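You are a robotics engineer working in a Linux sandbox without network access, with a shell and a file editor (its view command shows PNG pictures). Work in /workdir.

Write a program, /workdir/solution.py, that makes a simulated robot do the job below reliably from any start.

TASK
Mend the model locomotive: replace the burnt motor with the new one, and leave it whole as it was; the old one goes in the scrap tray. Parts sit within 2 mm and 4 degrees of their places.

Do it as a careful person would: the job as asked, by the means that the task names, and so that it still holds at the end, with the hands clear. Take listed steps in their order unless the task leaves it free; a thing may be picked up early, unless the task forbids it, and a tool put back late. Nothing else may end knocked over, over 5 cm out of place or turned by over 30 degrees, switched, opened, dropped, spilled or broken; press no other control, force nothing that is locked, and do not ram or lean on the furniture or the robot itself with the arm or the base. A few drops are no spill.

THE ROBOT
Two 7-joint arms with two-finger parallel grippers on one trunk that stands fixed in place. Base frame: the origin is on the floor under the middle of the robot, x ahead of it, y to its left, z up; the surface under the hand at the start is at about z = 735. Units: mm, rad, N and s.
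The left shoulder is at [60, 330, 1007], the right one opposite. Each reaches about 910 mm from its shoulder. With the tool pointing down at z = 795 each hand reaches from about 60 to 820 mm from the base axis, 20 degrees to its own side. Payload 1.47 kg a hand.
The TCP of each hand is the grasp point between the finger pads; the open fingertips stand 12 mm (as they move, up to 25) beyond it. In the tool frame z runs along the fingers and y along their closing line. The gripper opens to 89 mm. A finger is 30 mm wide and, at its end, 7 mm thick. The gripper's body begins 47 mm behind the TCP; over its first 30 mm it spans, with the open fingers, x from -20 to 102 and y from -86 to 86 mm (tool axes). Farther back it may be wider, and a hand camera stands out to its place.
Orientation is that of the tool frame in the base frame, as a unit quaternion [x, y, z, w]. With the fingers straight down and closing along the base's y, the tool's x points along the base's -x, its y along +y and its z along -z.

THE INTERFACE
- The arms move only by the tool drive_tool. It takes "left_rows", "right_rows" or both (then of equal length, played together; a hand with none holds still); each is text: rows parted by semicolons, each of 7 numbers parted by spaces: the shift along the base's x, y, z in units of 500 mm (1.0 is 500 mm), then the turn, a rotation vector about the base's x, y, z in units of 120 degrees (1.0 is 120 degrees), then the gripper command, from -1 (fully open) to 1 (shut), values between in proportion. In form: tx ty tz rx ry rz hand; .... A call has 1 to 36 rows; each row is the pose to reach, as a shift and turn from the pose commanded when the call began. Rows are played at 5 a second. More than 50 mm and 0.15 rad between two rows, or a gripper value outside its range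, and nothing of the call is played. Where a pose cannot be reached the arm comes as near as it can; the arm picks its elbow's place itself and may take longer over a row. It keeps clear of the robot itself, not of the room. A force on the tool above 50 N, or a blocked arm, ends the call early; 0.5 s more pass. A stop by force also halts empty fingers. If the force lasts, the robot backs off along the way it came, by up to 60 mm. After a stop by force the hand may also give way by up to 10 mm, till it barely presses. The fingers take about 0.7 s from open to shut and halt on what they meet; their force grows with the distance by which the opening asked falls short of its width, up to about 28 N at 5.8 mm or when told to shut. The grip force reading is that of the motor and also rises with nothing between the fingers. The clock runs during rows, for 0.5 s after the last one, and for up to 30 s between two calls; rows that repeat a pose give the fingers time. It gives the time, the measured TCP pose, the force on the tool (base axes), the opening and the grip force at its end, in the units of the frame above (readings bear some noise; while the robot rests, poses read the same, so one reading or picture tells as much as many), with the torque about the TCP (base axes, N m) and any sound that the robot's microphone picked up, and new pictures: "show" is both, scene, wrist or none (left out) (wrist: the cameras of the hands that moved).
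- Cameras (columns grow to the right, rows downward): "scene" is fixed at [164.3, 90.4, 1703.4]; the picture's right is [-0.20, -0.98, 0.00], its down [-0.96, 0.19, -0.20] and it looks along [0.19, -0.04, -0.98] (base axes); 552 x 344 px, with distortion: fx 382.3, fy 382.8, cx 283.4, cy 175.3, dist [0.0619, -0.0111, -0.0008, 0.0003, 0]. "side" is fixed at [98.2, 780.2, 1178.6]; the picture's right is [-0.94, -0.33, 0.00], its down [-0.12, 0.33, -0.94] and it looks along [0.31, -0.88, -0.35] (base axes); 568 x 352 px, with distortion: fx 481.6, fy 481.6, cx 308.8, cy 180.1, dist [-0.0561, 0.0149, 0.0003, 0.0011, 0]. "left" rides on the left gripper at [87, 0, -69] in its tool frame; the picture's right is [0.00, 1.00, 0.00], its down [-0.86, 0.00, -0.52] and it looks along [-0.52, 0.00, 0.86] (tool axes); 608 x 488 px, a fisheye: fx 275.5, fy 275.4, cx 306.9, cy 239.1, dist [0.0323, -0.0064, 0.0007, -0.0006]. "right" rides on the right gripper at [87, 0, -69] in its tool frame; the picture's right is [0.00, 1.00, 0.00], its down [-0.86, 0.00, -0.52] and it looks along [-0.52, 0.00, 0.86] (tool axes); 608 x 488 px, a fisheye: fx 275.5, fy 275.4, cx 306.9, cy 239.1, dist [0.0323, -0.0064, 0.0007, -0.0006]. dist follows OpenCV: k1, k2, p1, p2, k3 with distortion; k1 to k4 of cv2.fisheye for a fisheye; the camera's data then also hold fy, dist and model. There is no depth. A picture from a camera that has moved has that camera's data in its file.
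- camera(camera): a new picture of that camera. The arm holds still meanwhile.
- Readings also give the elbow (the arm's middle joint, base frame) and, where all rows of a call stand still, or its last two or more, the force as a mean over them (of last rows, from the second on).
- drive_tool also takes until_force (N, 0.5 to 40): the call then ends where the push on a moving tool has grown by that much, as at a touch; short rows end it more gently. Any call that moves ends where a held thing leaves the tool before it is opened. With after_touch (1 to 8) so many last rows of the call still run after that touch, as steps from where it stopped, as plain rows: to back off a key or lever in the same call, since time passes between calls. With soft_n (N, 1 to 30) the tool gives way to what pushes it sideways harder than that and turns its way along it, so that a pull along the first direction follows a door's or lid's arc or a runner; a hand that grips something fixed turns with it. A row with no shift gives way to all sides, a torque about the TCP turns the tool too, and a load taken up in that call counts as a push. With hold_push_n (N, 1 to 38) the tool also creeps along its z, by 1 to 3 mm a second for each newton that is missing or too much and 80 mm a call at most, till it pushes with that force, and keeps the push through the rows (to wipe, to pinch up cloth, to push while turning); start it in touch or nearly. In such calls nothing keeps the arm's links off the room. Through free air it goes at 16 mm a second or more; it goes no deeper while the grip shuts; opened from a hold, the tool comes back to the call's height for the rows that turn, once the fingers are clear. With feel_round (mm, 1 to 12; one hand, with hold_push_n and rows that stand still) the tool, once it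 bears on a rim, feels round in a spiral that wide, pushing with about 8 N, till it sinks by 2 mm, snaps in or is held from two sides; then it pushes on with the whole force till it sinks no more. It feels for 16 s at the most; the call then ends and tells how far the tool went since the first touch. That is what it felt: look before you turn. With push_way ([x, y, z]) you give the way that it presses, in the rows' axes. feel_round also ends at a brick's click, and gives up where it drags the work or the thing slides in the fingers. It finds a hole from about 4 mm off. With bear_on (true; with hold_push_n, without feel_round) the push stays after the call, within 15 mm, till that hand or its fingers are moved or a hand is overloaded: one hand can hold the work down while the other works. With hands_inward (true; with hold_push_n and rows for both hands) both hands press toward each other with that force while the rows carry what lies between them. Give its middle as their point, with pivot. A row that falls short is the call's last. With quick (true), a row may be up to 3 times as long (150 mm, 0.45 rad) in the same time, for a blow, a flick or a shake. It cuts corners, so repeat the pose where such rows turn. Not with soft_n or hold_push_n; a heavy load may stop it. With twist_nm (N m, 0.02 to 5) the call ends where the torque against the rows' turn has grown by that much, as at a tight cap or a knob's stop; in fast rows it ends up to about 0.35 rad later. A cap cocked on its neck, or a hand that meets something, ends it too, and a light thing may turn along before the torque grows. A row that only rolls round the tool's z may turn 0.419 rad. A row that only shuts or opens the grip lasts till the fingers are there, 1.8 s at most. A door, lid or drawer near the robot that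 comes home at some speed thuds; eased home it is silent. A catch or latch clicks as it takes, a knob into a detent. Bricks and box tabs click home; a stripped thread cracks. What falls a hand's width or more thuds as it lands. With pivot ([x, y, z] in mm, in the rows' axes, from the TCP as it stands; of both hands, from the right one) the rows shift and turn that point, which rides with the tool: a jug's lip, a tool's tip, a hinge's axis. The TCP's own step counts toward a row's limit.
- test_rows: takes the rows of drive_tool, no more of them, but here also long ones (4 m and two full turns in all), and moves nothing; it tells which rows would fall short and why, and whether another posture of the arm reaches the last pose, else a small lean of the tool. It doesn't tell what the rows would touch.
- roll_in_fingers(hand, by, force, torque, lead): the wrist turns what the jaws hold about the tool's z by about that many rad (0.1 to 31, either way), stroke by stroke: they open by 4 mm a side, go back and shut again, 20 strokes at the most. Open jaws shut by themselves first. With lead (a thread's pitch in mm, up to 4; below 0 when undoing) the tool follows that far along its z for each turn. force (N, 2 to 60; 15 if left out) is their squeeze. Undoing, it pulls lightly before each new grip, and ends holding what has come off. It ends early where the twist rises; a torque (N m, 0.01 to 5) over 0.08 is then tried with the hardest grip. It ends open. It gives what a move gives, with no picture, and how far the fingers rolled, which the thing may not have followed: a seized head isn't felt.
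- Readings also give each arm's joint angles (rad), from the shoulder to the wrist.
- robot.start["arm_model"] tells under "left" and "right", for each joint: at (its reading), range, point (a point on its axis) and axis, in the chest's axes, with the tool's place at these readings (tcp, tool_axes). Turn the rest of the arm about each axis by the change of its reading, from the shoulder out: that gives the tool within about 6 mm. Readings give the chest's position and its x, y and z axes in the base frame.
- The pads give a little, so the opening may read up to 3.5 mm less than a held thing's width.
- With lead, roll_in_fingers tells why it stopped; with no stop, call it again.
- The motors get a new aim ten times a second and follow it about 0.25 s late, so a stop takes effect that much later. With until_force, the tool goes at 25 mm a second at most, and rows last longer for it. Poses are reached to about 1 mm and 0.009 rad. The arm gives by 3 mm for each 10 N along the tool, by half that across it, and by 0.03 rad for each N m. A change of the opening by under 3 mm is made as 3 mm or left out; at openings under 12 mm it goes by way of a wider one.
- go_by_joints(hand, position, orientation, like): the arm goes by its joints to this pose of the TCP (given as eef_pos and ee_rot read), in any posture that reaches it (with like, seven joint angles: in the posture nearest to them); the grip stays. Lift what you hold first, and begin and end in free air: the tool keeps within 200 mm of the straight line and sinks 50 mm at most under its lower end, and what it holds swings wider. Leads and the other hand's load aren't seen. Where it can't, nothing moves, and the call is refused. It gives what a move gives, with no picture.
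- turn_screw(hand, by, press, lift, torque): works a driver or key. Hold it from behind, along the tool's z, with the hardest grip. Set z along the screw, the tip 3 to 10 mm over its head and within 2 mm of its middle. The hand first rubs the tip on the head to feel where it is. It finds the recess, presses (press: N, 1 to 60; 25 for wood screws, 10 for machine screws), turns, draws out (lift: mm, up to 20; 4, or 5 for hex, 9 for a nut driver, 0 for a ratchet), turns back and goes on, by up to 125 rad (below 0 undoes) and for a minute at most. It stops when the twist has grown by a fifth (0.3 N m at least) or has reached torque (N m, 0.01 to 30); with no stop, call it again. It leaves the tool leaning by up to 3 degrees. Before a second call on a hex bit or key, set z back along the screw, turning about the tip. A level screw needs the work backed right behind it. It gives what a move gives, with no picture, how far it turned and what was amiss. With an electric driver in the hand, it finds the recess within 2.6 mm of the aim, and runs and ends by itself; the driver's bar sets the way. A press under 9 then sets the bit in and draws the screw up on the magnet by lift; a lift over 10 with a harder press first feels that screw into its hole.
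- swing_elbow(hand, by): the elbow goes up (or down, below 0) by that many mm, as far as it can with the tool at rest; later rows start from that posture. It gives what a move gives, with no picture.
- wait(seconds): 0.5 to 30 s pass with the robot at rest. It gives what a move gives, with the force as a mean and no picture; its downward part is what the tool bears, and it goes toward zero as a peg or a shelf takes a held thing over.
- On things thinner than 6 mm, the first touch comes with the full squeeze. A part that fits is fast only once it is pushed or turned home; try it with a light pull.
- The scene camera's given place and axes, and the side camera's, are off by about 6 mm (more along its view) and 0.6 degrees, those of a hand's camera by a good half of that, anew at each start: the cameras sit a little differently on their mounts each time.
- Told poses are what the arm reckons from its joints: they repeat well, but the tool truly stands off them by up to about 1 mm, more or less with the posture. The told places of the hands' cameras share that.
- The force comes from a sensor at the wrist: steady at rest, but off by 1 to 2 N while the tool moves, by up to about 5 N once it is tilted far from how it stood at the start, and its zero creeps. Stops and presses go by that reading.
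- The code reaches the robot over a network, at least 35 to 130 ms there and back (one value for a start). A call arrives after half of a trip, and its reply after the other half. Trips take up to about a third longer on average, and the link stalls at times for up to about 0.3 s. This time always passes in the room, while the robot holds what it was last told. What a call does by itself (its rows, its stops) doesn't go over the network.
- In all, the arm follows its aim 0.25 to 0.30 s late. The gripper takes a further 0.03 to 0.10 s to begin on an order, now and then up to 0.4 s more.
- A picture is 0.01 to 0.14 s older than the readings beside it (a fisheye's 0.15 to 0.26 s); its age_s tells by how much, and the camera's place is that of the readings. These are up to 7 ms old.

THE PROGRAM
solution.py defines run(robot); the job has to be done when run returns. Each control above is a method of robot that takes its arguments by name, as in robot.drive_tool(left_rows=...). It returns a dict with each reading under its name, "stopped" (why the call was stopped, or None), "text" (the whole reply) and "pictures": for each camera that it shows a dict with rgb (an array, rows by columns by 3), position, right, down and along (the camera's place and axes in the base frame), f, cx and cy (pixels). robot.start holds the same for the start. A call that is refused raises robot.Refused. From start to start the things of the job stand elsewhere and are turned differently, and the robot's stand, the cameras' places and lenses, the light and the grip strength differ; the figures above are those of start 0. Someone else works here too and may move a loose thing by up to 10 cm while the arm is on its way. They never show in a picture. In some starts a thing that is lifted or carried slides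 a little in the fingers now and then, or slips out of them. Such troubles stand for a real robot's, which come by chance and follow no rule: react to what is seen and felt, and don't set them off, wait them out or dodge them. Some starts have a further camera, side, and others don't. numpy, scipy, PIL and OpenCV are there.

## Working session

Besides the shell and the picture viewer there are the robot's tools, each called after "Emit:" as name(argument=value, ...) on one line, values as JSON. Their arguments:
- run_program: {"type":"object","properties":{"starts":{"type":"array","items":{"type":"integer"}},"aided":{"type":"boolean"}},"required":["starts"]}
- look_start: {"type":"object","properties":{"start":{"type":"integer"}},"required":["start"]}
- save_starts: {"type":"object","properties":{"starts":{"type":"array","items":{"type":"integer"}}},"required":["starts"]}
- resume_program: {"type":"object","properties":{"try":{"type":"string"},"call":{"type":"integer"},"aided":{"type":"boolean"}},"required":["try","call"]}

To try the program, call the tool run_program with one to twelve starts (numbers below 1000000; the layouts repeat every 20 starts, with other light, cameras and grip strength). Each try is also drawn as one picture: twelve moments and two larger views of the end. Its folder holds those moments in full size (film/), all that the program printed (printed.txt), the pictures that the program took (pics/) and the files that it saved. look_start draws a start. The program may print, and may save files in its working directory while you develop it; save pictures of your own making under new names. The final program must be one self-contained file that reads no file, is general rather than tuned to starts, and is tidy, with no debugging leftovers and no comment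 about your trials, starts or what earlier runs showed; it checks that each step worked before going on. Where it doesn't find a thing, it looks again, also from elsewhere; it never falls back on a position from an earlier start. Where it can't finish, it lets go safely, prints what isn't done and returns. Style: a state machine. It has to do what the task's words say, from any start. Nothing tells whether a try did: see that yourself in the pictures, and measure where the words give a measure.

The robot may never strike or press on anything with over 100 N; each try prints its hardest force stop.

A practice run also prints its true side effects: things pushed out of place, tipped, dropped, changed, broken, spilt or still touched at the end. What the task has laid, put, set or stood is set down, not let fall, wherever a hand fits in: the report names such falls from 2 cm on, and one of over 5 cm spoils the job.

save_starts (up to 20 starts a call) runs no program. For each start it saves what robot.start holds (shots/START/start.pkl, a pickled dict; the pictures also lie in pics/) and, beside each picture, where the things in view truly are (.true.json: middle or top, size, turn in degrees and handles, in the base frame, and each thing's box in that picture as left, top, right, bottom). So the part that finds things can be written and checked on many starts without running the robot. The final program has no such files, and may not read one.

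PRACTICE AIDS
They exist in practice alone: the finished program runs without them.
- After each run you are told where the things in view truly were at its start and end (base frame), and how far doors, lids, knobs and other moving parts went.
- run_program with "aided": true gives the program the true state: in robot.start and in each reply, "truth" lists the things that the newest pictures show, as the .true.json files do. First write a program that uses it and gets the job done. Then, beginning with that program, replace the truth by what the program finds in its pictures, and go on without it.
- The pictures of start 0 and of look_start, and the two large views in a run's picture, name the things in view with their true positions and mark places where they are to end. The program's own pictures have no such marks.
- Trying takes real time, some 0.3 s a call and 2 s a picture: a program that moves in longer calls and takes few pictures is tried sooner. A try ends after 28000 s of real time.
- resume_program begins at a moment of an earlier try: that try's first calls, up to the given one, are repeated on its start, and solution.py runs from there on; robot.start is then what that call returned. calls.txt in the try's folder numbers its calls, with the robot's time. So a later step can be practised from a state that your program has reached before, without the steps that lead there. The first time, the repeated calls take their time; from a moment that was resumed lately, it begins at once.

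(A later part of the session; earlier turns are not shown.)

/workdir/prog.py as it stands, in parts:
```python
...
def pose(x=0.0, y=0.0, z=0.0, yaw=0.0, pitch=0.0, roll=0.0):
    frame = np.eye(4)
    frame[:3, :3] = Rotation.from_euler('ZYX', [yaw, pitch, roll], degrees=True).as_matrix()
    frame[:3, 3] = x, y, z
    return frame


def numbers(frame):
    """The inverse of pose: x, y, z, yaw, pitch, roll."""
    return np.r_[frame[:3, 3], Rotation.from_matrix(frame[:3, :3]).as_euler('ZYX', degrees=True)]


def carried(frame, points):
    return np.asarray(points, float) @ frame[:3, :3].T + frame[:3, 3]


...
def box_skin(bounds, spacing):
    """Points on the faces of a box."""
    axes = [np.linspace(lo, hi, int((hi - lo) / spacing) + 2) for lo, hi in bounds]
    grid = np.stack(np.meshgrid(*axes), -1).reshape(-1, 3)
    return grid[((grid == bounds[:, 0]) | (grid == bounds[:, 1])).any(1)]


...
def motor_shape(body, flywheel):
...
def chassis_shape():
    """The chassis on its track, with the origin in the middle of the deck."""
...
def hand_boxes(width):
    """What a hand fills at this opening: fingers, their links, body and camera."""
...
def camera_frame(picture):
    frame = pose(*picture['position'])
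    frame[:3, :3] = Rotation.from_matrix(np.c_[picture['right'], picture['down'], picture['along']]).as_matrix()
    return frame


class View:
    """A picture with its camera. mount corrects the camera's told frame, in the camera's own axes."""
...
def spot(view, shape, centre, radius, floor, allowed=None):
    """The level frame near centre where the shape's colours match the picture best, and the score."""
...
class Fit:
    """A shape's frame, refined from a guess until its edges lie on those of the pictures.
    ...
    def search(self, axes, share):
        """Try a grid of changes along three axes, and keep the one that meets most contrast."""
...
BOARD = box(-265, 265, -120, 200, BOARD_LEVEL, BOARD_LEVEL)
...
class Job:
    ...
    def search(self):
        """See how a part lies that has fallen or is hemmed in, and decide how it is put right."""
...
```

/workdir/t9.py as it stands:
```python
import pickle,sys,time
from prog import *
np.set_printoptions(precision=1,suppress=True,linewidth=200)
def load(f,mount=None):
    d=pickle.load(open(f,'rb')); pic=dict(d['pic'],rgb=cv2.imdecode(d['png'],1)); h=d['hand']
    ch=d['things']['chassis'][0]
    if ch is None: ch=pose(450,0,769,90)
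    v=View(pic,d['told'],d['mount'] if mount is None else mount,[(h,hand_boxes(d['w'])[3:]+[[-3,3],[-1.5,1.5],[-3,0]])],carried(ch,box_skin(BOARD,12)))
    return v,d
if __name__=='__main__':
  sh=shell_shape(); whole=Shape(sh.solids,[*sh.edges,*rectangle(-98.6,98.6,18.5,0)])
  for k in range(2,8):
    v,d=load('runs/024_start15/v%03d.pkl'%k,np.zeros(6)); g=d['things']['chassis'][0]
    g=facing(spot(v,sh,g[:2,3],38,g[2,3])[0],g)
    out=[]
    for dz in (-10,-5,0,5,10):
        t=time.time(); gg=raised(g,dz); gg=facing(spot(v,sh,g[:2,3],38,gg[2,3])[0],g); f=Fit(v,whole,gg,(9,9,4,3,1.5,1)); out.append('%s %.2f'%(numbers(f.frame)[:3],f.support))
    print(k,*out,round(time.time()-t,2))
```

View /workdir/m.png

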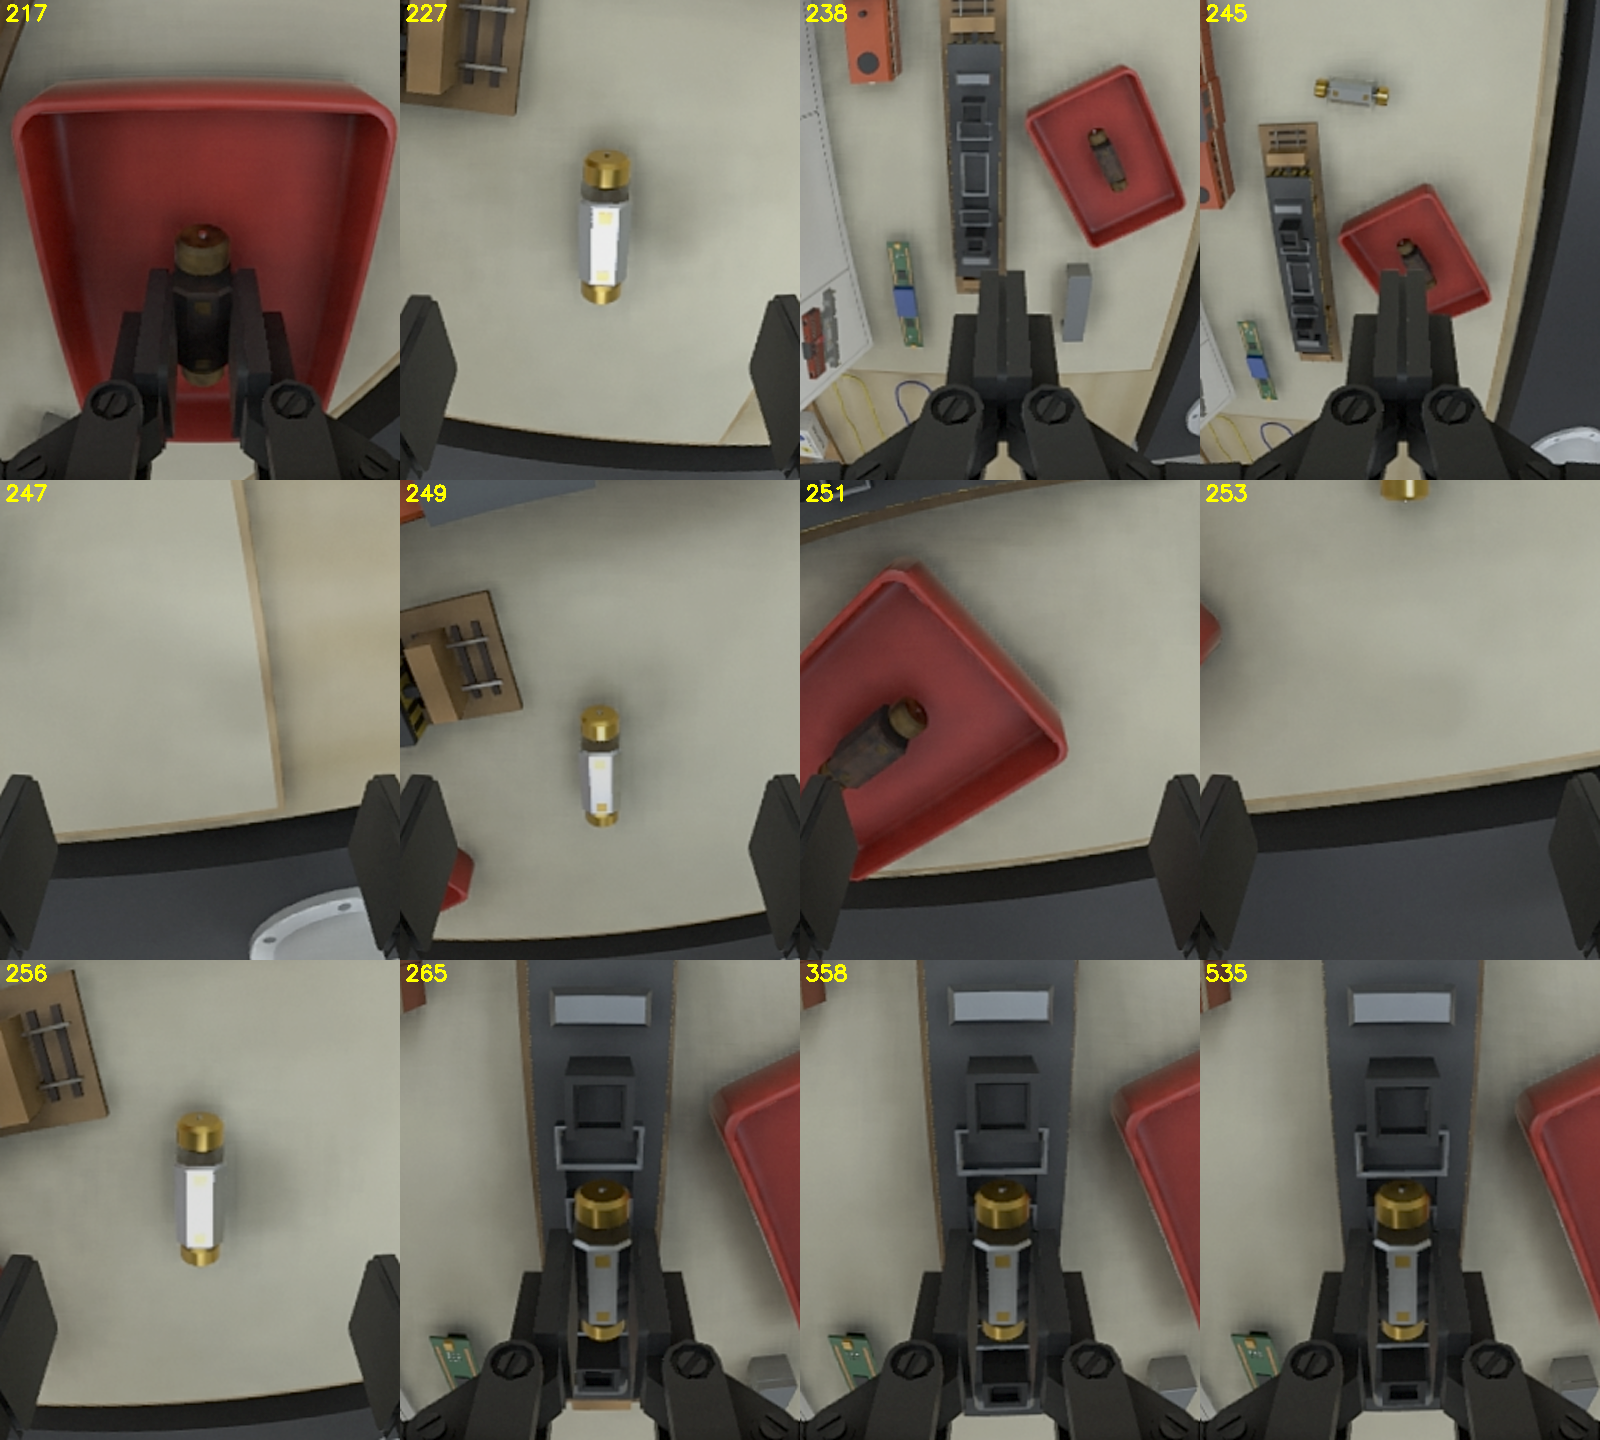

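```bash
cd /workdir && cat > t18.py <<'EOF'
import json
from t9 import *
v,d=load('runs/034_start101/v010.pkl'); bracket=inv(d['hand'])@d['told']; mount=d['mount']; C=d['things']['chassis'][0]
print(numbers(C),mount)
sh=motor_shape('grey','gold'); ch=chassis_shape()
for n in (256,265,358,451,535):
    j=json.load(open('runs/033_start101/pics/%03d_right.json'%n)); j['rgb']=cv2.imread('runs/033_start101/pics/%03d_right.png'%n)[...,::-1]
    pic=dict(d['pic']); pic.update({k:j[k] for k in j}); told=camera_frame(pic); h=told@inv(bracket)
    v=View(pic,told,mount,[(h,hand_boxes(15 if n>256 else 89)[3:]+[[-3,3],[-1.5,1.5],[-3,0]])],carried(C,box_skin(BOARD,12)))
    if n==256:
        f,_=spot(v,sh,h[:2,3],38,C[2,3]-25); fit=Fit([v],sh,f,(7,7,3,8,3,3)); print(n,numbers(fit.frame),fit.support); continue
    fit=Fit([v],sh,h@pose(z=-32),(8,1,8,0.7,10,0.7)); fc=Fit([v],ch,C,(5,3,3,1.5,1,1),[(fit.frame,sh.boxes)])
    print(n,numbers(inv(C)@h),'motor chg',fit.change,'%.2f'%fit.support,'chassis',fc.change,'%.2f'%fc.support)
EOF
python3 t18.py; grep -h "slack 8 8" runs/034_start10[23]/log.txt | grep h20 | cut -c1-150
```

```text
[400.1 -34.7 768.9  90.    0.    0. ] [ 0.5  1.5 -7.6  0.1 -0.   0.4]
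256 [ 347.3 -195.7  743.6   -9.3    0.3    0. ] 0.8333333333333334
265 [-2.5  0.2 40.  -0.2  0.4  0.2] motor chg [-0.4  0.  -1.6 -0.   0.1 -0. ] 0.92 chassis [-0.6 -0.8  0.3 -0.7 -0.1  0. ] 0.87
358 [-2.1  0.4 39.4 -0.   0.5  0. ] motor chg [-0.4  0.  -1.5 -0.   0.2 -0. ] 0.87 chassis [-1.4  0.7  1.4  0.   0.1  0.1] 0.47
451 [-1.5  0.5 40.6  0.1  0.6  0.1] motor chg [-0.4 -0.  -1.6  0.   0.2  0. ] 0.83 chassis [-0.7  1.1  2.2 -0.   0.   0. ] 0.44
535 [-2.8 -0.3 39.6  0.1  0.2 -0.3] motor chg [-0.2 -0.  -1.8  0.   0.1  0. ] 0.87 chassis [-1.5 -1.8  1.1  0.1  0.2 -0. ] 0.34
  FIT v20 h20 [306.4  53.5 753.7  93.2   0.1  -0.2] chg [-0.1  0.   0.1  0.   0.1 -0. ] sup 0.28 slack 8 8
  FIT v23 h20 [399.2  15.4 777.3  90.4  -0.2  -0. ] chg [-0.3  0.   1.2  0.  -0.2 -0. ] sup 0.75 slack 8 8
  FIT v20 h20 [284.7 129.9 755.1  90.4  -0.1   0.1] chg [ 0.2  0.   0.8  0.  -0.4 -0. ] sup 0.06 slack 8 8
  FIT v25 h20 [399.5 -35.2 777.4  90.2  -0.1  -0.3] chg [ 0.   0.1  0.4  0.  -0.  -0. ] sup 0.93 slack 8 8
```

```bash
cd /workdir && cat > t19.py <<'EOF'
import re,glob,collections,numpy as np
np.set_printoptions(precision=1,suppress=True,linewidth=200)
D=collections.defaultdict(list)
for f in sorted(glob.glob('runs/0[23][0-9]_start*/log.txt')):
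    if int(f[5:8])<27: continue
    st=None
    for l in open(f):
        if l.startswith('STATE'): st=l.split(' t=')[0][6:]
        m=re.search(r'FIT v\d+ h(\d+) .*chg \[(.*)\] sup ([\d.]+) slack 8 8',l)
        if m: D[st].append([float(v) for v in m.group(2).split()]+[float(m.group(3))])
for k,v in sorted(D.items()):
    v=np.array(v); print(k,len(v))
    for n,i in (('x',0),('z',2),('p',4)): print('    ',n,np.sort(v[:,i]))
    print('     s',(np.sort(v[:,6])*100).astype(int))
EOF
python3 t19.py
```

```text
lay_in decoder 17
     x [-1.4 -1.  -0.6 -0.5 -0.5 -0.5 -0.5 -0.5 -0.4 -0.4 -0.4 -0.3 -0.3 -0.3 -0.2 -0.2  0.1]
     z [0.4 0.5 0.6 0.6 0.7 0.7 0.7 0.7 0.7 0.8 0.8 0.8 0.8 0.8 0.9 0.9 1.1]
     p [0.2 0.2 0.2 0.2 0.3 0.3 0.3 0.3 0.3 0.3 0.3 0.4 0.4 0.4 0.5 0.5 0.5]
     s [74 78 80 83 85 85 86 86 91 91 92 92 94 94 95 95 98]
lay_in new motor 19
     x [-0.7 -0.6 -0.5 -0.5 -0.5 -0.4 -0.4 -0.4 -0.4 -0.3 -0.3 -0.2 -0.1 -0.1 -0.1  0.   0.   0.2  0.6]
     z [0.2 0.2 0.3 0.3 0.4 0.4 0.4 0.5 0.5 0.5 0.5 0.6 0.7 0.7 0.7 0.9 1.  1.1 1.2]
     p [-0.5 -0.3 -0.3 -0.3 -0.2 -0.2 -0.2 -0.2 -0.1 -0.1 -0.   0.1  0.1  0.2  0.3  0.3  0.3  0.6  0.6]
     s [75 79 81 81 83 84 85 87 88 88 88 89 89 93 93 95 96 97 98]
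lay_in shell 17
     x [-0.4 -0.3 -0.2 -0.2 -0.2 -0.1  0.  -0.   0.1  0.1  0.1  0.1  0.2  0.3  0.3  0.4  0.9]
     z [-0.4 -0.4 -0.3 -0.3 -0.2 -0.2 -0.1 -0.  -0.  -0.  -0.   0.1  0.1  0.1  0.1  0.2  0.4]
     p [-0.7 -0.3 -0.1 -0.1 -0.1 -0.1 -0.1 -0.1 -0.1 -0.  -0.   0.  -0.  -0.   0.1  0.1  0.1]
     s [62 64 64 65 65 66 67 68 70 70 70 71 73 73 74 77 78]
lay_in weight 18
     x [-1.7 -1.7 -1.6 -1.5 -1.4 -1.3 -1.3 -1.3 -1.1 -1.1 -1.1 -1.1 -1.1 -1.  -0.9 -0.8 -0.7  1.6]
     z [-1.3  0.8  0.8  0.9  1.   1.   1.1  1.1  1.2  1.2  1.2  1.2  1.3  1.3  1.3  1.3  1.5  1.5]
     p [-0.1 -0.   0.1  0.3  0.3  0.4  0.4  0.5  0.5  0.5  0.5  0.5  0.5  0.5  0.6  0.6  0.6  0.7]
     s [70 76 77 78 78 80 81 81 81 82 83 83 87 89 91 91 94 96]
set_down burnt motor 16
     x [-0.3 -0.2 -0.1 -0.1 -0.1 -0.  -0.   0.   0.  -0.   0.1  0.2  0.2  0.2  0.2  0.3]
     z [0.  0.1 0.2 0.3 0.3 0.4 0.4 0.5 0.5 0.6 0.6 0.6 0.7 0.7 0.8 1. ]
     p [-0.5 -0.5 -0.5 -0.5 -0.4 -0.4 -0.3 -0.3 -0.2 -0.2 -0.1 -0.1 -0.1 -0.1 -0.   0.1]
     s [ 6 11 14 14 19 22 22 22 25 28 31 33 39 39 47 56]
set_down decoder 28
     x [-0.7 -0.6 -0.5 -0.5 -0.5 -0.4 -0.4 -0.4 -0.4 -0.3 -0.3 -0.3 -0.2 -0.2 -0.2 -0.2 -0.2 -0.2 -0.1 -0.1 -0.1 -0.1 -0.  -0.  -0.  -0.   0.1  0.1]
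     z [-0.  -0.   0.1  0.3  0.3  0.3  0.4  0.4  0.4  0.5  0.5  0.5  0.5  0.5  0.5  0.6  0.6  0.6  0.6  0.7  0.7  0.7  0.8  0.8  0.8  0.9  1.1  1.7]
     p [-0.1 -0.1 -0.1 -0.1 -0.  -0.  -0.  -0.  -0.   0.  -0.  -0.  -0.  -0.  -0.   0.1  0.1  0.1  0.1  0.1  0.1  0.2  0.2  0.2  0.2  0.2  0.3  0.3]
     s [55 68 69 71 71 74 77 80 82 82 82 83 83 83 85 85 86 88 88 88 89 89 91 91 92 94 94 94]
set_down new motor 1
     x [0.3]
     z [3.1]
     p [-0.2]
     s [84]
set_down shell 31
     x [-0.5 -0.3 -0.3 -0.3 -0.3 -0.2 -0.2 -0.1 -0.1 -0.1 -0.1 -0.1 -0.1 -0.1 -0.1  0.   0.   0.  -0.  -0.   0.   0.1  0.1  0.1  0.1  0.1  0.2  0.2  0.2  0.3  0.4]
     z [-2.5 -2.1 -2.1 -0.1 -0.1 -0.1 -0.1  0.   0.   0.   0.   0.  -0.  -0.   0.1  0.1  0.1  0.1  0.1  0.1  0.1  0.2  0.2  0.2  0.2  0.2  0.3  0.3  0.3  0.4  0.5]
     p [-0.3 -0.2 -0.1 -0.1 -0.1 -0.1 -0.1 -0.1 -0.1 -0.1 -0.  -0.  -0.  -0.  -0.   0.   0.  -0.  -0.   0.1  0.1  0.1  0.1  0.1  0.1  0.1  0.1  0.1  0.1  0.2  0.2]
     s [56 67 67 68 68 70 70 71 71 72 72 72 73 73 73 74 74 74 75 76 76 76 77 78 78 79 79 79 79 82 83]
set_down weight 25
     x [-1.  -0.5 -0.5 -0.4 -0.4 -0.4 -0.4 -0.3 -0.3 -0.2 -0.2 -0.2 -0.1 -0.1 -0.1  0.  -0.   0.   0.1  0.1  0.2  0.2  0.2  0.3  0.3]
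     z [-2.1  0.2  0.3  0.3  0.3  0.4  0.5  0.5  0.5  0.5  0.6  0.7  0.7  0.7  0.8  0.8  0.8  0.8  0.8  0.8  0.9  0.9  0.9  1.   1. ]
     p [-0.1  0.1  0.1  0.1  0.2  0.2  0.3  0.3  0.3  0.4  0.4  0.4  0.5  0.5  0.5  0.5  0.5  0.5  0.5  0.6  0.7  0.7  0.8  0.8  0.9]
     s [ 56  61  81  82  83  83  84  85  88  89  91  91  91  91  93  94  94  94  94  96  96  97  97  97 100]
```

```bash
cd /workdir && grep -n "STATE\|TROUBLE" runs/031_start60/log.txt | sed -n 28,45p | cut -c1-90; awk '/STATE lay_in new/{p=1} /STATE press new/{p=0} p' runs/034_start102/log.txt | grep -v TRUTH | cut -c1-170
```

```text
234:STATE survey burnt motor t=257.9 J 0.8 0.2 -0.1 1.9 0.0 1.0 2.3 | -0.3 0.2 -0.2 2.1 0.
244:STATE choose burnt motor t=262.1 J 0.8 -0.0 -0.1 2.0 -0.0 1.2 2.3 | -0.3 0.2 -0.2 2.1 
245:STATE search burnt motor t=262.1 J 0.8 -0.0 -0.1 2.0 -0.0 1.2 2.3 | -0.3 0.2 -0.2 2.1 
268:STATE grip burnt motor t=286.3 J 0.8 0.5 0.0 1.7 -0.0 0.9 2.4 | -0.3 0.2 -0.2 2.1 0.9 
273:STATE carry burnt motor t=292.6 J 0.7 0.4 -0.0 2.0 0.0 0.7 2.3 | -0.3 0.2 -0.2 2.1 0.9
278:TROUBLE carry the right hand was stopped: the held thing left the tool (hook)
279:STATE recover burnt motor t=299.4 J 0.9 0.4 0.0 1.8 -0.0 0.9 2.5 | -0.3 0.2 -0.2 2.1 0
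282:STATE survey burnt motor t=301.4 J 0.9 0.3 0.0 1.8 -0.0 1.0 2.5 | -0.3 0.2 -0.2 2.1 0.
292:STATE choose burnt motor t=306.2 J 0.7 -0.0 -0.1 2.0 -0.0 1.2 2.3 | -0.3 0.2 -0.2 2.1 
293:STATE search burnt motor t=306.2 J 0.7 -0.0 -0.1 2.0 -0.0 1.2 2.3 | -0.3 0.2 -0.2 2.1 
316:STATE grip burnt motor t=330.7 J 1.0 0.6 0.0 1.6 -0.0 1.0 2.5 | -0.3 0.2 -0.2 2.1 0.9 
321:STATE carry burnt motor t=338.2 J 0.9 0.4 -0.0 2.0 0.0 0.7 2.3 | -0.3 0.2 -0.2 2.1 0.9
377:TROUBLE carry the scrap tray is not to be found
378:STATE recover burnt motor t=399.2 J 1.1 0.7 0.0 1.5 -0.0 0.9 2.7 | -0.3 0.2 -0.2 2.1 0
380:STATE survey burnt motor t=400.2 J 1.1 0.7 0.0 1.5 -0.0 0.9 2.7 | -0.3 0.2 -0.2 2.1 0.
394:STATE choose burnt motor t=415.3 J 0.9 0.2 -0.0 1.7 0.0 1.2 2.5 | -0.3 0.2 -0.2 2.1 0.
395:STATE carry burnt motor t=415.3 J 0.9 0.2 -0.0 1.7 0.0 1.2 2.5 | -0.3 0.2 -0.2 2.1 0.9
434:TROUBLE carry the scrap tray is not to be found
STATE lay_in new motor t=293.2 J 0.7 0.3 0.1 2.2 -0.0 0.7 2.4 | -0.3 0.0 -0.3 2.3 0.8 1.6 -2.5 mount 
    178 r n4 [ 399.2   16.1  808.6 -269.6    0.2    0. ] e [ 0.1 -0.   0.3 -0.   0.  -0. ] F [-0.1 -0.1 -0.3] T [-0.01, -0.01, 0.0] w 16.0 L0.0  show
  FIT v23 h20 [399.2  15.4 777.3  90.4  -0.2  -0. ] chg [-0.3  0.   1.2  0.  -0.2 -0. ] sup 0.75 slack 8 8
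    179 r n2 [ 399.2   16.1  808.6 -269.6    0.2    0. ] e [-0.4  0.3 -0.  -0.1  0.   0. ] F [-0.2  0.  -0.1] T [-0.01, -0.03, 0.0] w 16.0 L0.1 
    180 r n3 [ 399.7   16.8  805.8 -269.6    0.2    0. ] e [ 0.3 -0.2  0.2 -0.1  0.   0. ] F [ 0.   0.2 -0.6] T [-0.04, 0.01, -0.01] w 16.0 L0.0  until_force
    181 r n3 [ 399.8   17.   804.4 -269.1    0.1    0.1] e [ 0.5 -0.3 -0.7  0.4 -0.1  0.1] F [-0.1  0.2 -0.3] T [-0.04, -0.01, -0.01] w 16.0 L0.0 
    182 r n3 [ 399.3   16.   804.6 -269.1    0.1   -0.1] e [-0.8  0.3  1.  -0.   0.  -0.2] F [-0.1  0.2 -0.5] T [-0.04, -0.01, 0.0] w 16.0 L0.1 
    183 r n3 [ 399.7   17.   803.4 -269.1    0.1   -0.1] e [ 0.7 -0.3 -0.4 -0.   0.   0. ] F [-0.1  0.  -0.4] T [0.0, -0.01, -0.01] w 16.0 L0.1 
    184 r n3 [ 399.4   16.   802.  -269.1    0.1    0.1] e [-0.8  0.2 -0.6  0.  -0.   0.2] F [ 0.   0.1 -0.2] T [-0.02, 0.01, -0.01] w 16.0 L0.1 
    185 r n3 [ 399.5   17.1  802.1 -269.1    0.1    0.1] e [ 0.8 -0.1  0.9  0.   0.   0. ] F [-0.1  0.1 -0.4] T [-0.03, -0.01, 0.0] w 16.0 L0.0 
    186 r n3 [ 399.3   16.2  800.7 -269.1    0.1    0.1] e [-0.6  0.2 -0.6  0.   0.   0. ] F [ 0.   0.  -0.3] T [0.0, 0.0, 0.0] w 16.0 L0.0 
    187 r n3 [ 399.8   16.7  800.7 -269.2    0.2    0. ] e [ 0.3 -0.4  0.8 -0.1  0.1 -0.1] F [-0.1 -0.8  0.1] T [-0.07, -0.01, -0.02] w 16.0 L0.0 
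    188 r n3 [ 399.6   17.   800.2 -269.1    0.1   -0.1] e [ 0.6  0.2  0.3  0.1 -0.1 -0.1] F [-1.   0.3  1.8] T [-0.08, -0.04, -0.05] w 16.0 L0.1 
    189 r n3 [ 399.7   17.   800.2 -269.1    0.1    0.1] e [-0.  -0.1 -0.5  0.  -0.   0.2] F [-0.8  0.9  2. ] T [-0.07, -0.01, -0.01] w 16.0 L0.1 
    190 r n3 [ 399.7   16.5  799.8 -269.1    0.1    0.1] e [-0.5  0.  -0.4  0.   0.   0. ] F [-0.4  0.1  0.3] T [-0.02, -0.05, -0.01] w 27.2 L0.1 
    191 r n3 [ 399.5   16.4  828.3 -269.1    0.1    0.1] e [-0.1  0.2  0.2 -0.   0.   0. ] F [-0.2  0.1  0. ] T [-0.03, -0.03, -0.02] w 27.2 L0.1 
```

```bash
cd /workdir && sed -n 316,335p runs/031_start60/log.txt | grep "^    " | cut -c1-170; grep -E "^(SAMPLE|TRUTH|  TRUTH)" runs/034_start101/log.txt | grep -o "burnt\[[^]]*\] y[-0-9.]* t[0-9]*" | uniq -c; grep -B3 "TROUBLE grip" runs/034_start101/log.txt | cut -c1-200; grep -n "STATE search burnt" runs/034_start101/log.txt | cut -c1-30; ls runs/034_start101/*.pkl | wc -l
```

```text
    208 r n4 [ 413.7   55.5  817.8 -265.9   -0.     0.2] e [ 0.5  0.3 -0.3  0.1 -0.   0.2] F [0.1 0.8 0.2] T [-0.11, 0.02, -0.01] w 35.5 L-0.2 
    209 r n2 [ 414.2   54.4  818.  -265.9   -0.     0.2] e [-0.6 -0.2  0.2  0.1 -0.   0.2] F [0.1 0.6 0.3] T [-0.1, 0.01, -0.01] w 35.5 L-0.3 
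    210 r n6 [ 413.5   55.2  799.1 -266.1   -0.2   -0. ] e [ 0.2  0.5 -0.2 -0.1 -0.2 -0. ] F [0.2 0.5 0.3] T [-0.08, 0.03, -0.01] w 35.5 L-0.2  until_force
    211 r n3 [ 413.4   55.2  799.7 -266.1   -0.2   -0. ] e [ 0.   0.1  0.6 -0.   0.  -0. ] F [-0.6  1.1  1.6] T [-0.07, 0.03, 0.01] w 17.5 L0.0 
    212 r n2 [ 413.5   55.   825.7 -266.1    0.     0. ] e [-0.2 -0.1 -0.5  0.   0.2  0. ] F [ 0.2  0.6 -2.8] T [-0.09, 0.05, -0.01] w 17.3 L-0.1 
    213 r n14 [ 334.1  235.3  825.8 -270.6   -0.2   -0.2] e [ 0.2 -0.7 -0.4  0.  -0.2 -0.2] F [ 0.1  0.6 -3.1] T [-0.08, 0.01, -0.01] w 17.3 L-0.2 
    214 r n1 [ 332.7  234.9  827.1 -270.6    0.2   -0. ] e [-0.2  0.6  0.9  0.   0.2 -0. ] F [ 0.   0.6 -2.7] T [-0.09, 0.01, -0.01] w 17.3 L-0.3 
    215 r n2 [ 333.4  235.1  819.  -270.6    0.2   -0. ] e [ 0.  -0.   0.5  0.   0.2 -0. ] F [ 0.3  0.3 -0.5] T [-0.05, 0.04, 0.0] w 16.8 L-0.2  until_force
    216 r n4 [ 333.4  235.1  819.  -270.6    0.2   -0. ] e [ 0.  0.  0. -0.  0.  0.] F [0.4 0.7 0.1] T [-0.04, 0.05, -0.01] w 16.8 L-0.4  show
    217 r n1 [ 333.3  234.7  825.1 -270.6   -0.1   -0.1] e [-0.4  0.1 -1.1  0.  -0.2 -0.1] F [ 0.3  0.9 -3.4] T [-0.14, 0.06, -0.01] w 16.8 L-0.3 
    218 r n3 [ 322.3  205.1  826.  -270.6   -0.2   -0.2] e [ 0.1 -0.1 -0.2  0.  -0.2 -0.2] F [ 0.2  0.7 -3. ] T [-0.11, 0.04, -0.01] w 16.8 L-0.4 
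    219 r n1 [ 322.5  205.2  826.  -271.1    0.3    0.2] e [ 0.2 -0.3 -0.2 -0.4  0.3  0.2] F [ 0.2  0.7 -2.8] T [-0.1, 0.05, -0.01] w 16.8 L-0.4 
    220 r n2 [ 322.3  205.1  820.1 -270.6   -0.2    0. ] e [ 0.1 -0.1  1.6  0.1 -0.2  0. ] F [ 0.3  0.4 -0.5] T [-0.09, 0.07, 0.0] w 16.8 L-0.2  until_force
    221 r n4 [ 322.2  205.   820.  -270.6   -0.2    0. ] e [-0.1  0.1 -0.1 -0.   0.  -0. ] F [0.4 0.8 0.5] T [-0.06, 0.05, 0.0] w 16.8 L0.0  show
      5 burnt[399, -35, 775] y-90.0 t0
     37 burnt[353, -25, 754] y-39.0 t0
    186 r n4 [ 352.9  -24.2  792.3 -128.8   -0.1   -0. ] e [-0.3 -0.1  0.  -0.1 -0.1 -0. ] F [-0.9  0.  -0.2] T [0.0, -0.12, -0.01] w 71.8 L-0.7  until_force
    187 r n2 [ 352.8  -24.2  792.4 -128.8   -0.1   -0. ] e [-0.3 -0.2  0.1 -0.1 -0.1 -0. ] F [-1.   0.  -0.2] T [-0.01, -0.14, -0.01] w 71.8 L-0.7 
    188 r n5 [ 352.8  -24.8  789.2 -128.6    0.2    0.4] e [ 0.2  0.2 10.9  0.1  0.2  0.4] F [-0.8 -0.1  0. ] T [0.02, -0.09, -0.01] w 71.8 L-0.5 stopped in row 4 (right hand): the force on the tool c
TROUBLE grip the fingers met something beside the burnt motor
--
    219 r n4 [ 352.8  -25.7  792.1 -129.7   -0.1   -0. ] e [ 0.6  0.2 -0.2  0.  -0.1 -0. ] F [-0.4  0.4  0.4] T [-0.07, -0.05, 0.0] w 71.8 L-0.5  until_force
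    220 r n2 [ 353.5  -24.6  792.2 -129.7   -0.1   -0. ] e [-0.7  0.1  0.1  0.  -0.1 -0. ] F [-0.7  0.2  0.1] T [-0.04, -0.1, -0.01] w 71.8 L-0.5 
    221 r n5 [ 353.7  -24.9  789.1 -129.7   -0.     0.1] e [-0.6  0.4 10.7  0.  -0.   0.1] F [-0.7  0.6  1.3] T [-0.04, -0.08, 0.0] w 71.8 L-0.6 stopped in row 4 (right hand): the force on the tool ch
TROUBLE grip the fingers met something beside the burnt motor
--
    243 r n4 [ 354.4  -25.   791.8 -128.2   -0.3   -0.4] e [-0.7  0.4 -0.5  0.  -0.3 -0.4] F [-0.4  0.2  0. ] T [-0.04, -0.05, 0.0] w 71.8 L-0.7  until_force
    244 r n2 [ 353.1  -25.4  792.  -128.2    0.3    0.2] e [ 0.4 -0.4  0.2  0.1  0.3  0.2] F [-0.3  0.2  0.1] T [-0.05, -0.03, 0.0] w 71.8 L-0.4 
    245 r n5 [ 353.   -25.   789.2 -128.2    0.3    0.2] e [ 0.2 -0.7 10.9  0.1  0.3  0.2] F [-0.4  0.9  1.4] T [-0.09, -0.06, 0.01] w 71.8 L-0.4 stopped in row 3 (right hand): the force on the tool c
TROUBLE grip the fingers met something beside the burnt motor
--
    267 r n4 [ 352.1  -23.8  793.  -117.9   -0.1    0.1] e [-0.3  0.2 -0.2  0.3 -0.1  0.1] F [-0.7 -0.4  0. ] T [0.05, -0.09, 0.0] w 68.8 L-0.1  until_force
    268 r n2 [ 352.   -23.8  792.9 -118.4   -0.1    0.1] e [-0.2  0.1 -0.1 -0.2 -0.1  0.1] F [-0.6 -0.3  0. ] T [0.03, -0.06, 0.0] w 68.8 L-0.2 
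    269 r n5 [ 352.7  -24.   789.9 -118.4   -0.     0.3] e [-0.4  0.8 11.7 -0.2 -0.   0.3] F [-1.8  0.4  1.7] T [-0.08, -0.16, -0.01] w 68.8 L-0.3 stopped in row 3 (right hand): the force on the tool 
TROUBLE grip the fingers met something beside the burnt motor
258:STATE search burnt motor t
309:STATE search burnt motor t
381:STATE search burnt motor t
432:STATE search burnt motor t
55
```

```bash
cd /workdir && sed -n 258,300p runs/034_start101/log.txt | grep FIT | cut -c1-130; cat > t20.py <<'EOF'
import sys,pickle,cv2,numpy as np
d=sys.argv[1]; ims=[]
for n in sys.argv[2:]:
    p=pickle.load(open('runs/%s/v%03d.pkl'%(d,int(n)),'rb')); im=cv2.imdecode(p['png'],1)[:400,60:550,::-1]; im=(255*(im/255.)**0.75).astype(np.uint8).copy(); cv2.putText(im,n,(5,20),0,0.7,(0,255,255),2); ims.append(im)
c=3 if len(ims)>4 else len(ims)
while len(ims)%c: ims.append(ims[0]*0)
cv2.imwrite('m.png',np.vstack([np.hstack(ims[i:i+c]) for i in range(0,len(ims),c)]))
EOF
python3 t20.py 034_start101 20 22 23 24 25 26
```

```text
  FIT v23 h20 [351.8 -23.7 744.6 -38.7   7.2  -0.1] chg [ 0.5 -1.1  1.9 -1.6 -3.6  0.3] sup 0.51 slack 4 4
  FIT v23 h20 [357.9 -17.6 746.3 -36.9  10.4  44.9] chg [ 1.5  0.7  0.3  0.4 -0.1 -0.1] sup 0.27 slack 4 4
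  FIT v23 h20 [359.9 -16.1 752.  -34.8  10.1  91.5] chg [ 1.  -0.6  0.3  0.7  2.2  1.1] sup 0.28 slack 4 4
  FIT v23 h20 [358.7 -18.2 759.5 -35.8   9.1 134.9] chg [-0.1 -0.4  0.1  0.3  2.1 -0.3] sup 0.31 slack 4 4
  FIT v23 h20 [ 353.7  -25.1  763.4  -38.1    7.3 -179.9] chg [-0.7  1.1 -0.5  1.   3.5  0.3] sup 0.48 slack 4 4
  FIT v23 h20 [ 348.1  -31.5  758.9  -36.7   10.2 -136.7] chg [-0.4  2.4 -1.  -0.6  0.1 -1.8] sup 0.20 slack 4 4
  FIT v23 h20 [348.5 -32.3 752.7 -36.3   9.2 -89.9] chg [ 1.6 -0.1  0.2 -1.6 -0.8 -0. ] sup 0.44 slack 4 4
  FIT v23 h20 [348.5 -27.4 745.1 -36.9   9.  -48.2] chg [ 0.1  1.3  0.3 -1.2 -1.3 -3.2] sup 0.37 slack 4 4
```

View /workdir/m.png

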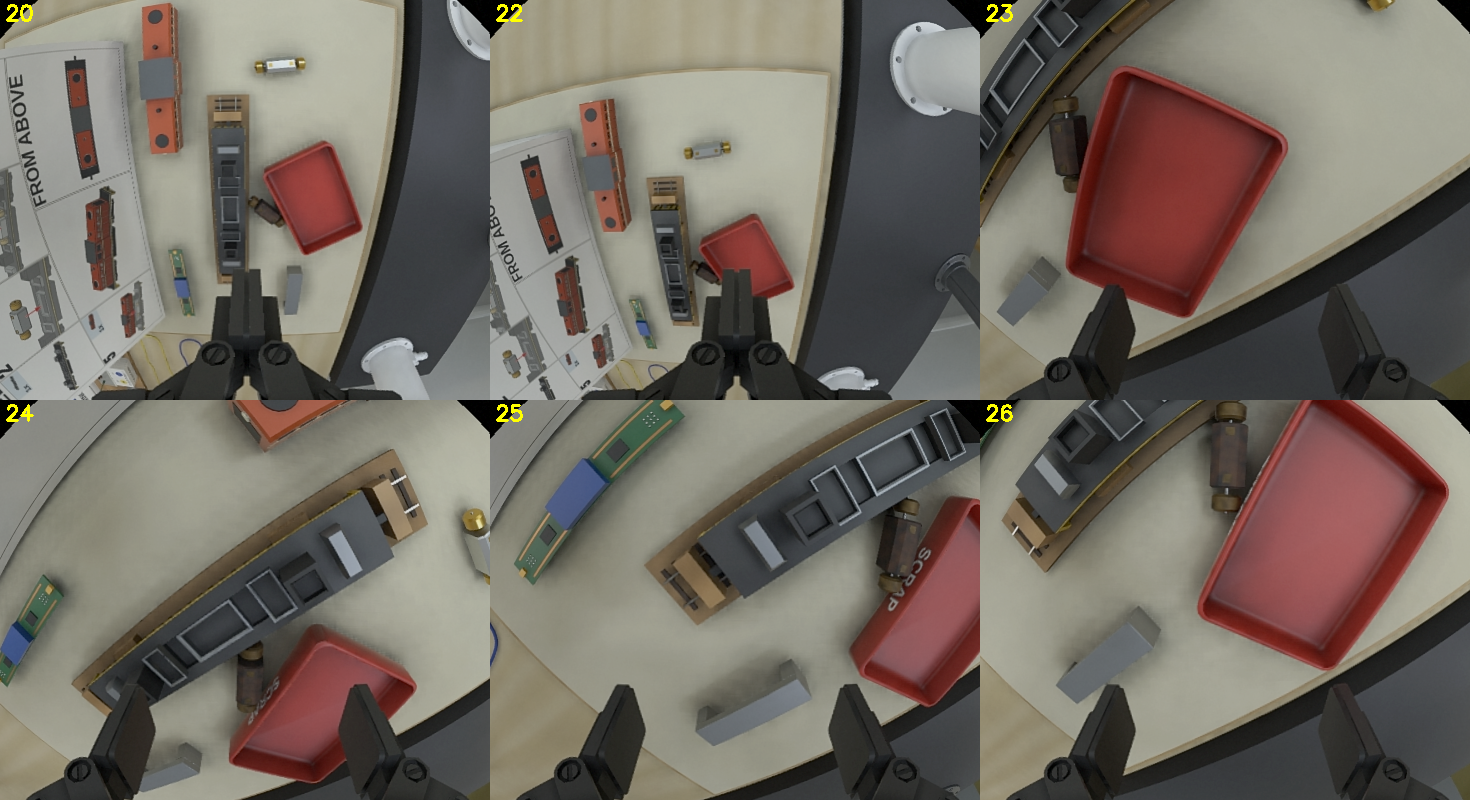

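```bash
cd /workdir && grep -h "^DROP" runs/029*/log.txt runs/030*/log.txt runs/031*/log.txt runs/032*/log.txt | grep -v motor | cut -c1-150 | head -40; for f in runs/02[2-8]*/log.txt runs/034*/log.txt; do grep -B3 "TROUBLE.*held thing left" $f | grep -q . && { echo $f; awk '/^STATE/{s=$2" "$3} /TROUBLE.*held thing left/{print "   ",s}' $f; }; done; ls -d runs/02[2-8]* | wc -l
```

```text
DROP decoder loose at [ 17.5 126.  -16.3] yaw -90.0 tilt 0 call 102
DROP weight loose at [-90.5  58.5 -15.3] yaw -77.0 tilt 90 call 132
DROP decoder loose at [ 23.9  41.7 -15.9] yaw -75.0 tilt 180 call 99
DROP decoder loose at [-105.5  134.2  -15.5] yaw -87.0 tilt 0 call 95
DROP weight loose at [-29.  -49.2 -14.5] yaw -108.0 tilt 90 call 127
DROP shell loose at [-47.    0.1  31.7] yaw -90.0 tilt 11 call 65
DROP decoder loose at [-22.7 -32.4 -13.7] yaw -87.0 tilt 167 call 100
DROP weight loose at [-55.4 117.5 -13.7] yaw -92.0 tilt 0 call 122
DROP weight loose at [150.   84.2 -13.3] yaw -26.0 tilt 180 call 112
DROP decoder loose at [-77.8 -70.2 -15.3] yaw -89.0 tilt 0 call 98
DROP weight loose at [ 26.9 156.5 -13.3] yaw -98.0 tilt 180 call 128
DROP decoder loose at [  3.1 118.1 -15.9] yaw -89.0 tilt 180 call 102
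DROP shell loose at [-93.9 -84.6  -6. ] yaw -87.0 tilt 89 call 67
DROP decoder loose at [-28.4 -70.3 -15.3] yaw -90.0 tilt 180 call 103
DROP shell loose at [ 0.6 -0.7 24. ] yaw -90.0 tilt 0 call 60
DROP weight home at (array([ 15.8,  62.5, -14.7]), 'yaw', -79.0, 'tilt', 90) call 690
runs/024_start10/log.txt
    pull_off shell
    carry shell
    carry shell
    set_down shell
runs/024_start11/log.txt
    pull_off shell
    carry shell
runs/024_start12/log.txt
    pull_off shell
    carry shell
    carry shell
runs/024_start13/log.txt
    pull_off decoder
    pull_off burnt
    pull_off burnt
    pull_off burnt
    pull_off burnt
    recover burnt
runs/024_start14/log.txt
    pull_off shell
    carry shell
runs/024_start16/log.txt
    pull_off shell
    carry shell
runs/024_start2/log.txt
    pull_off shell
runs/024_start6/log.txt
    pull_off decoder
runs/024_start8/log.txt
    pull_off shell
    carry shell
runs/024_start9/log.txt
    pull_off shell
    carry shell
    carry shell
runs/028_start2/log.txt
    carry weight
runs/028_start8/log.txt
    carry burnt
runs/034_start101/log.txt
    carry decoder
    carry burnt
runs/034_start103/log.txt
    carry shell
31
```

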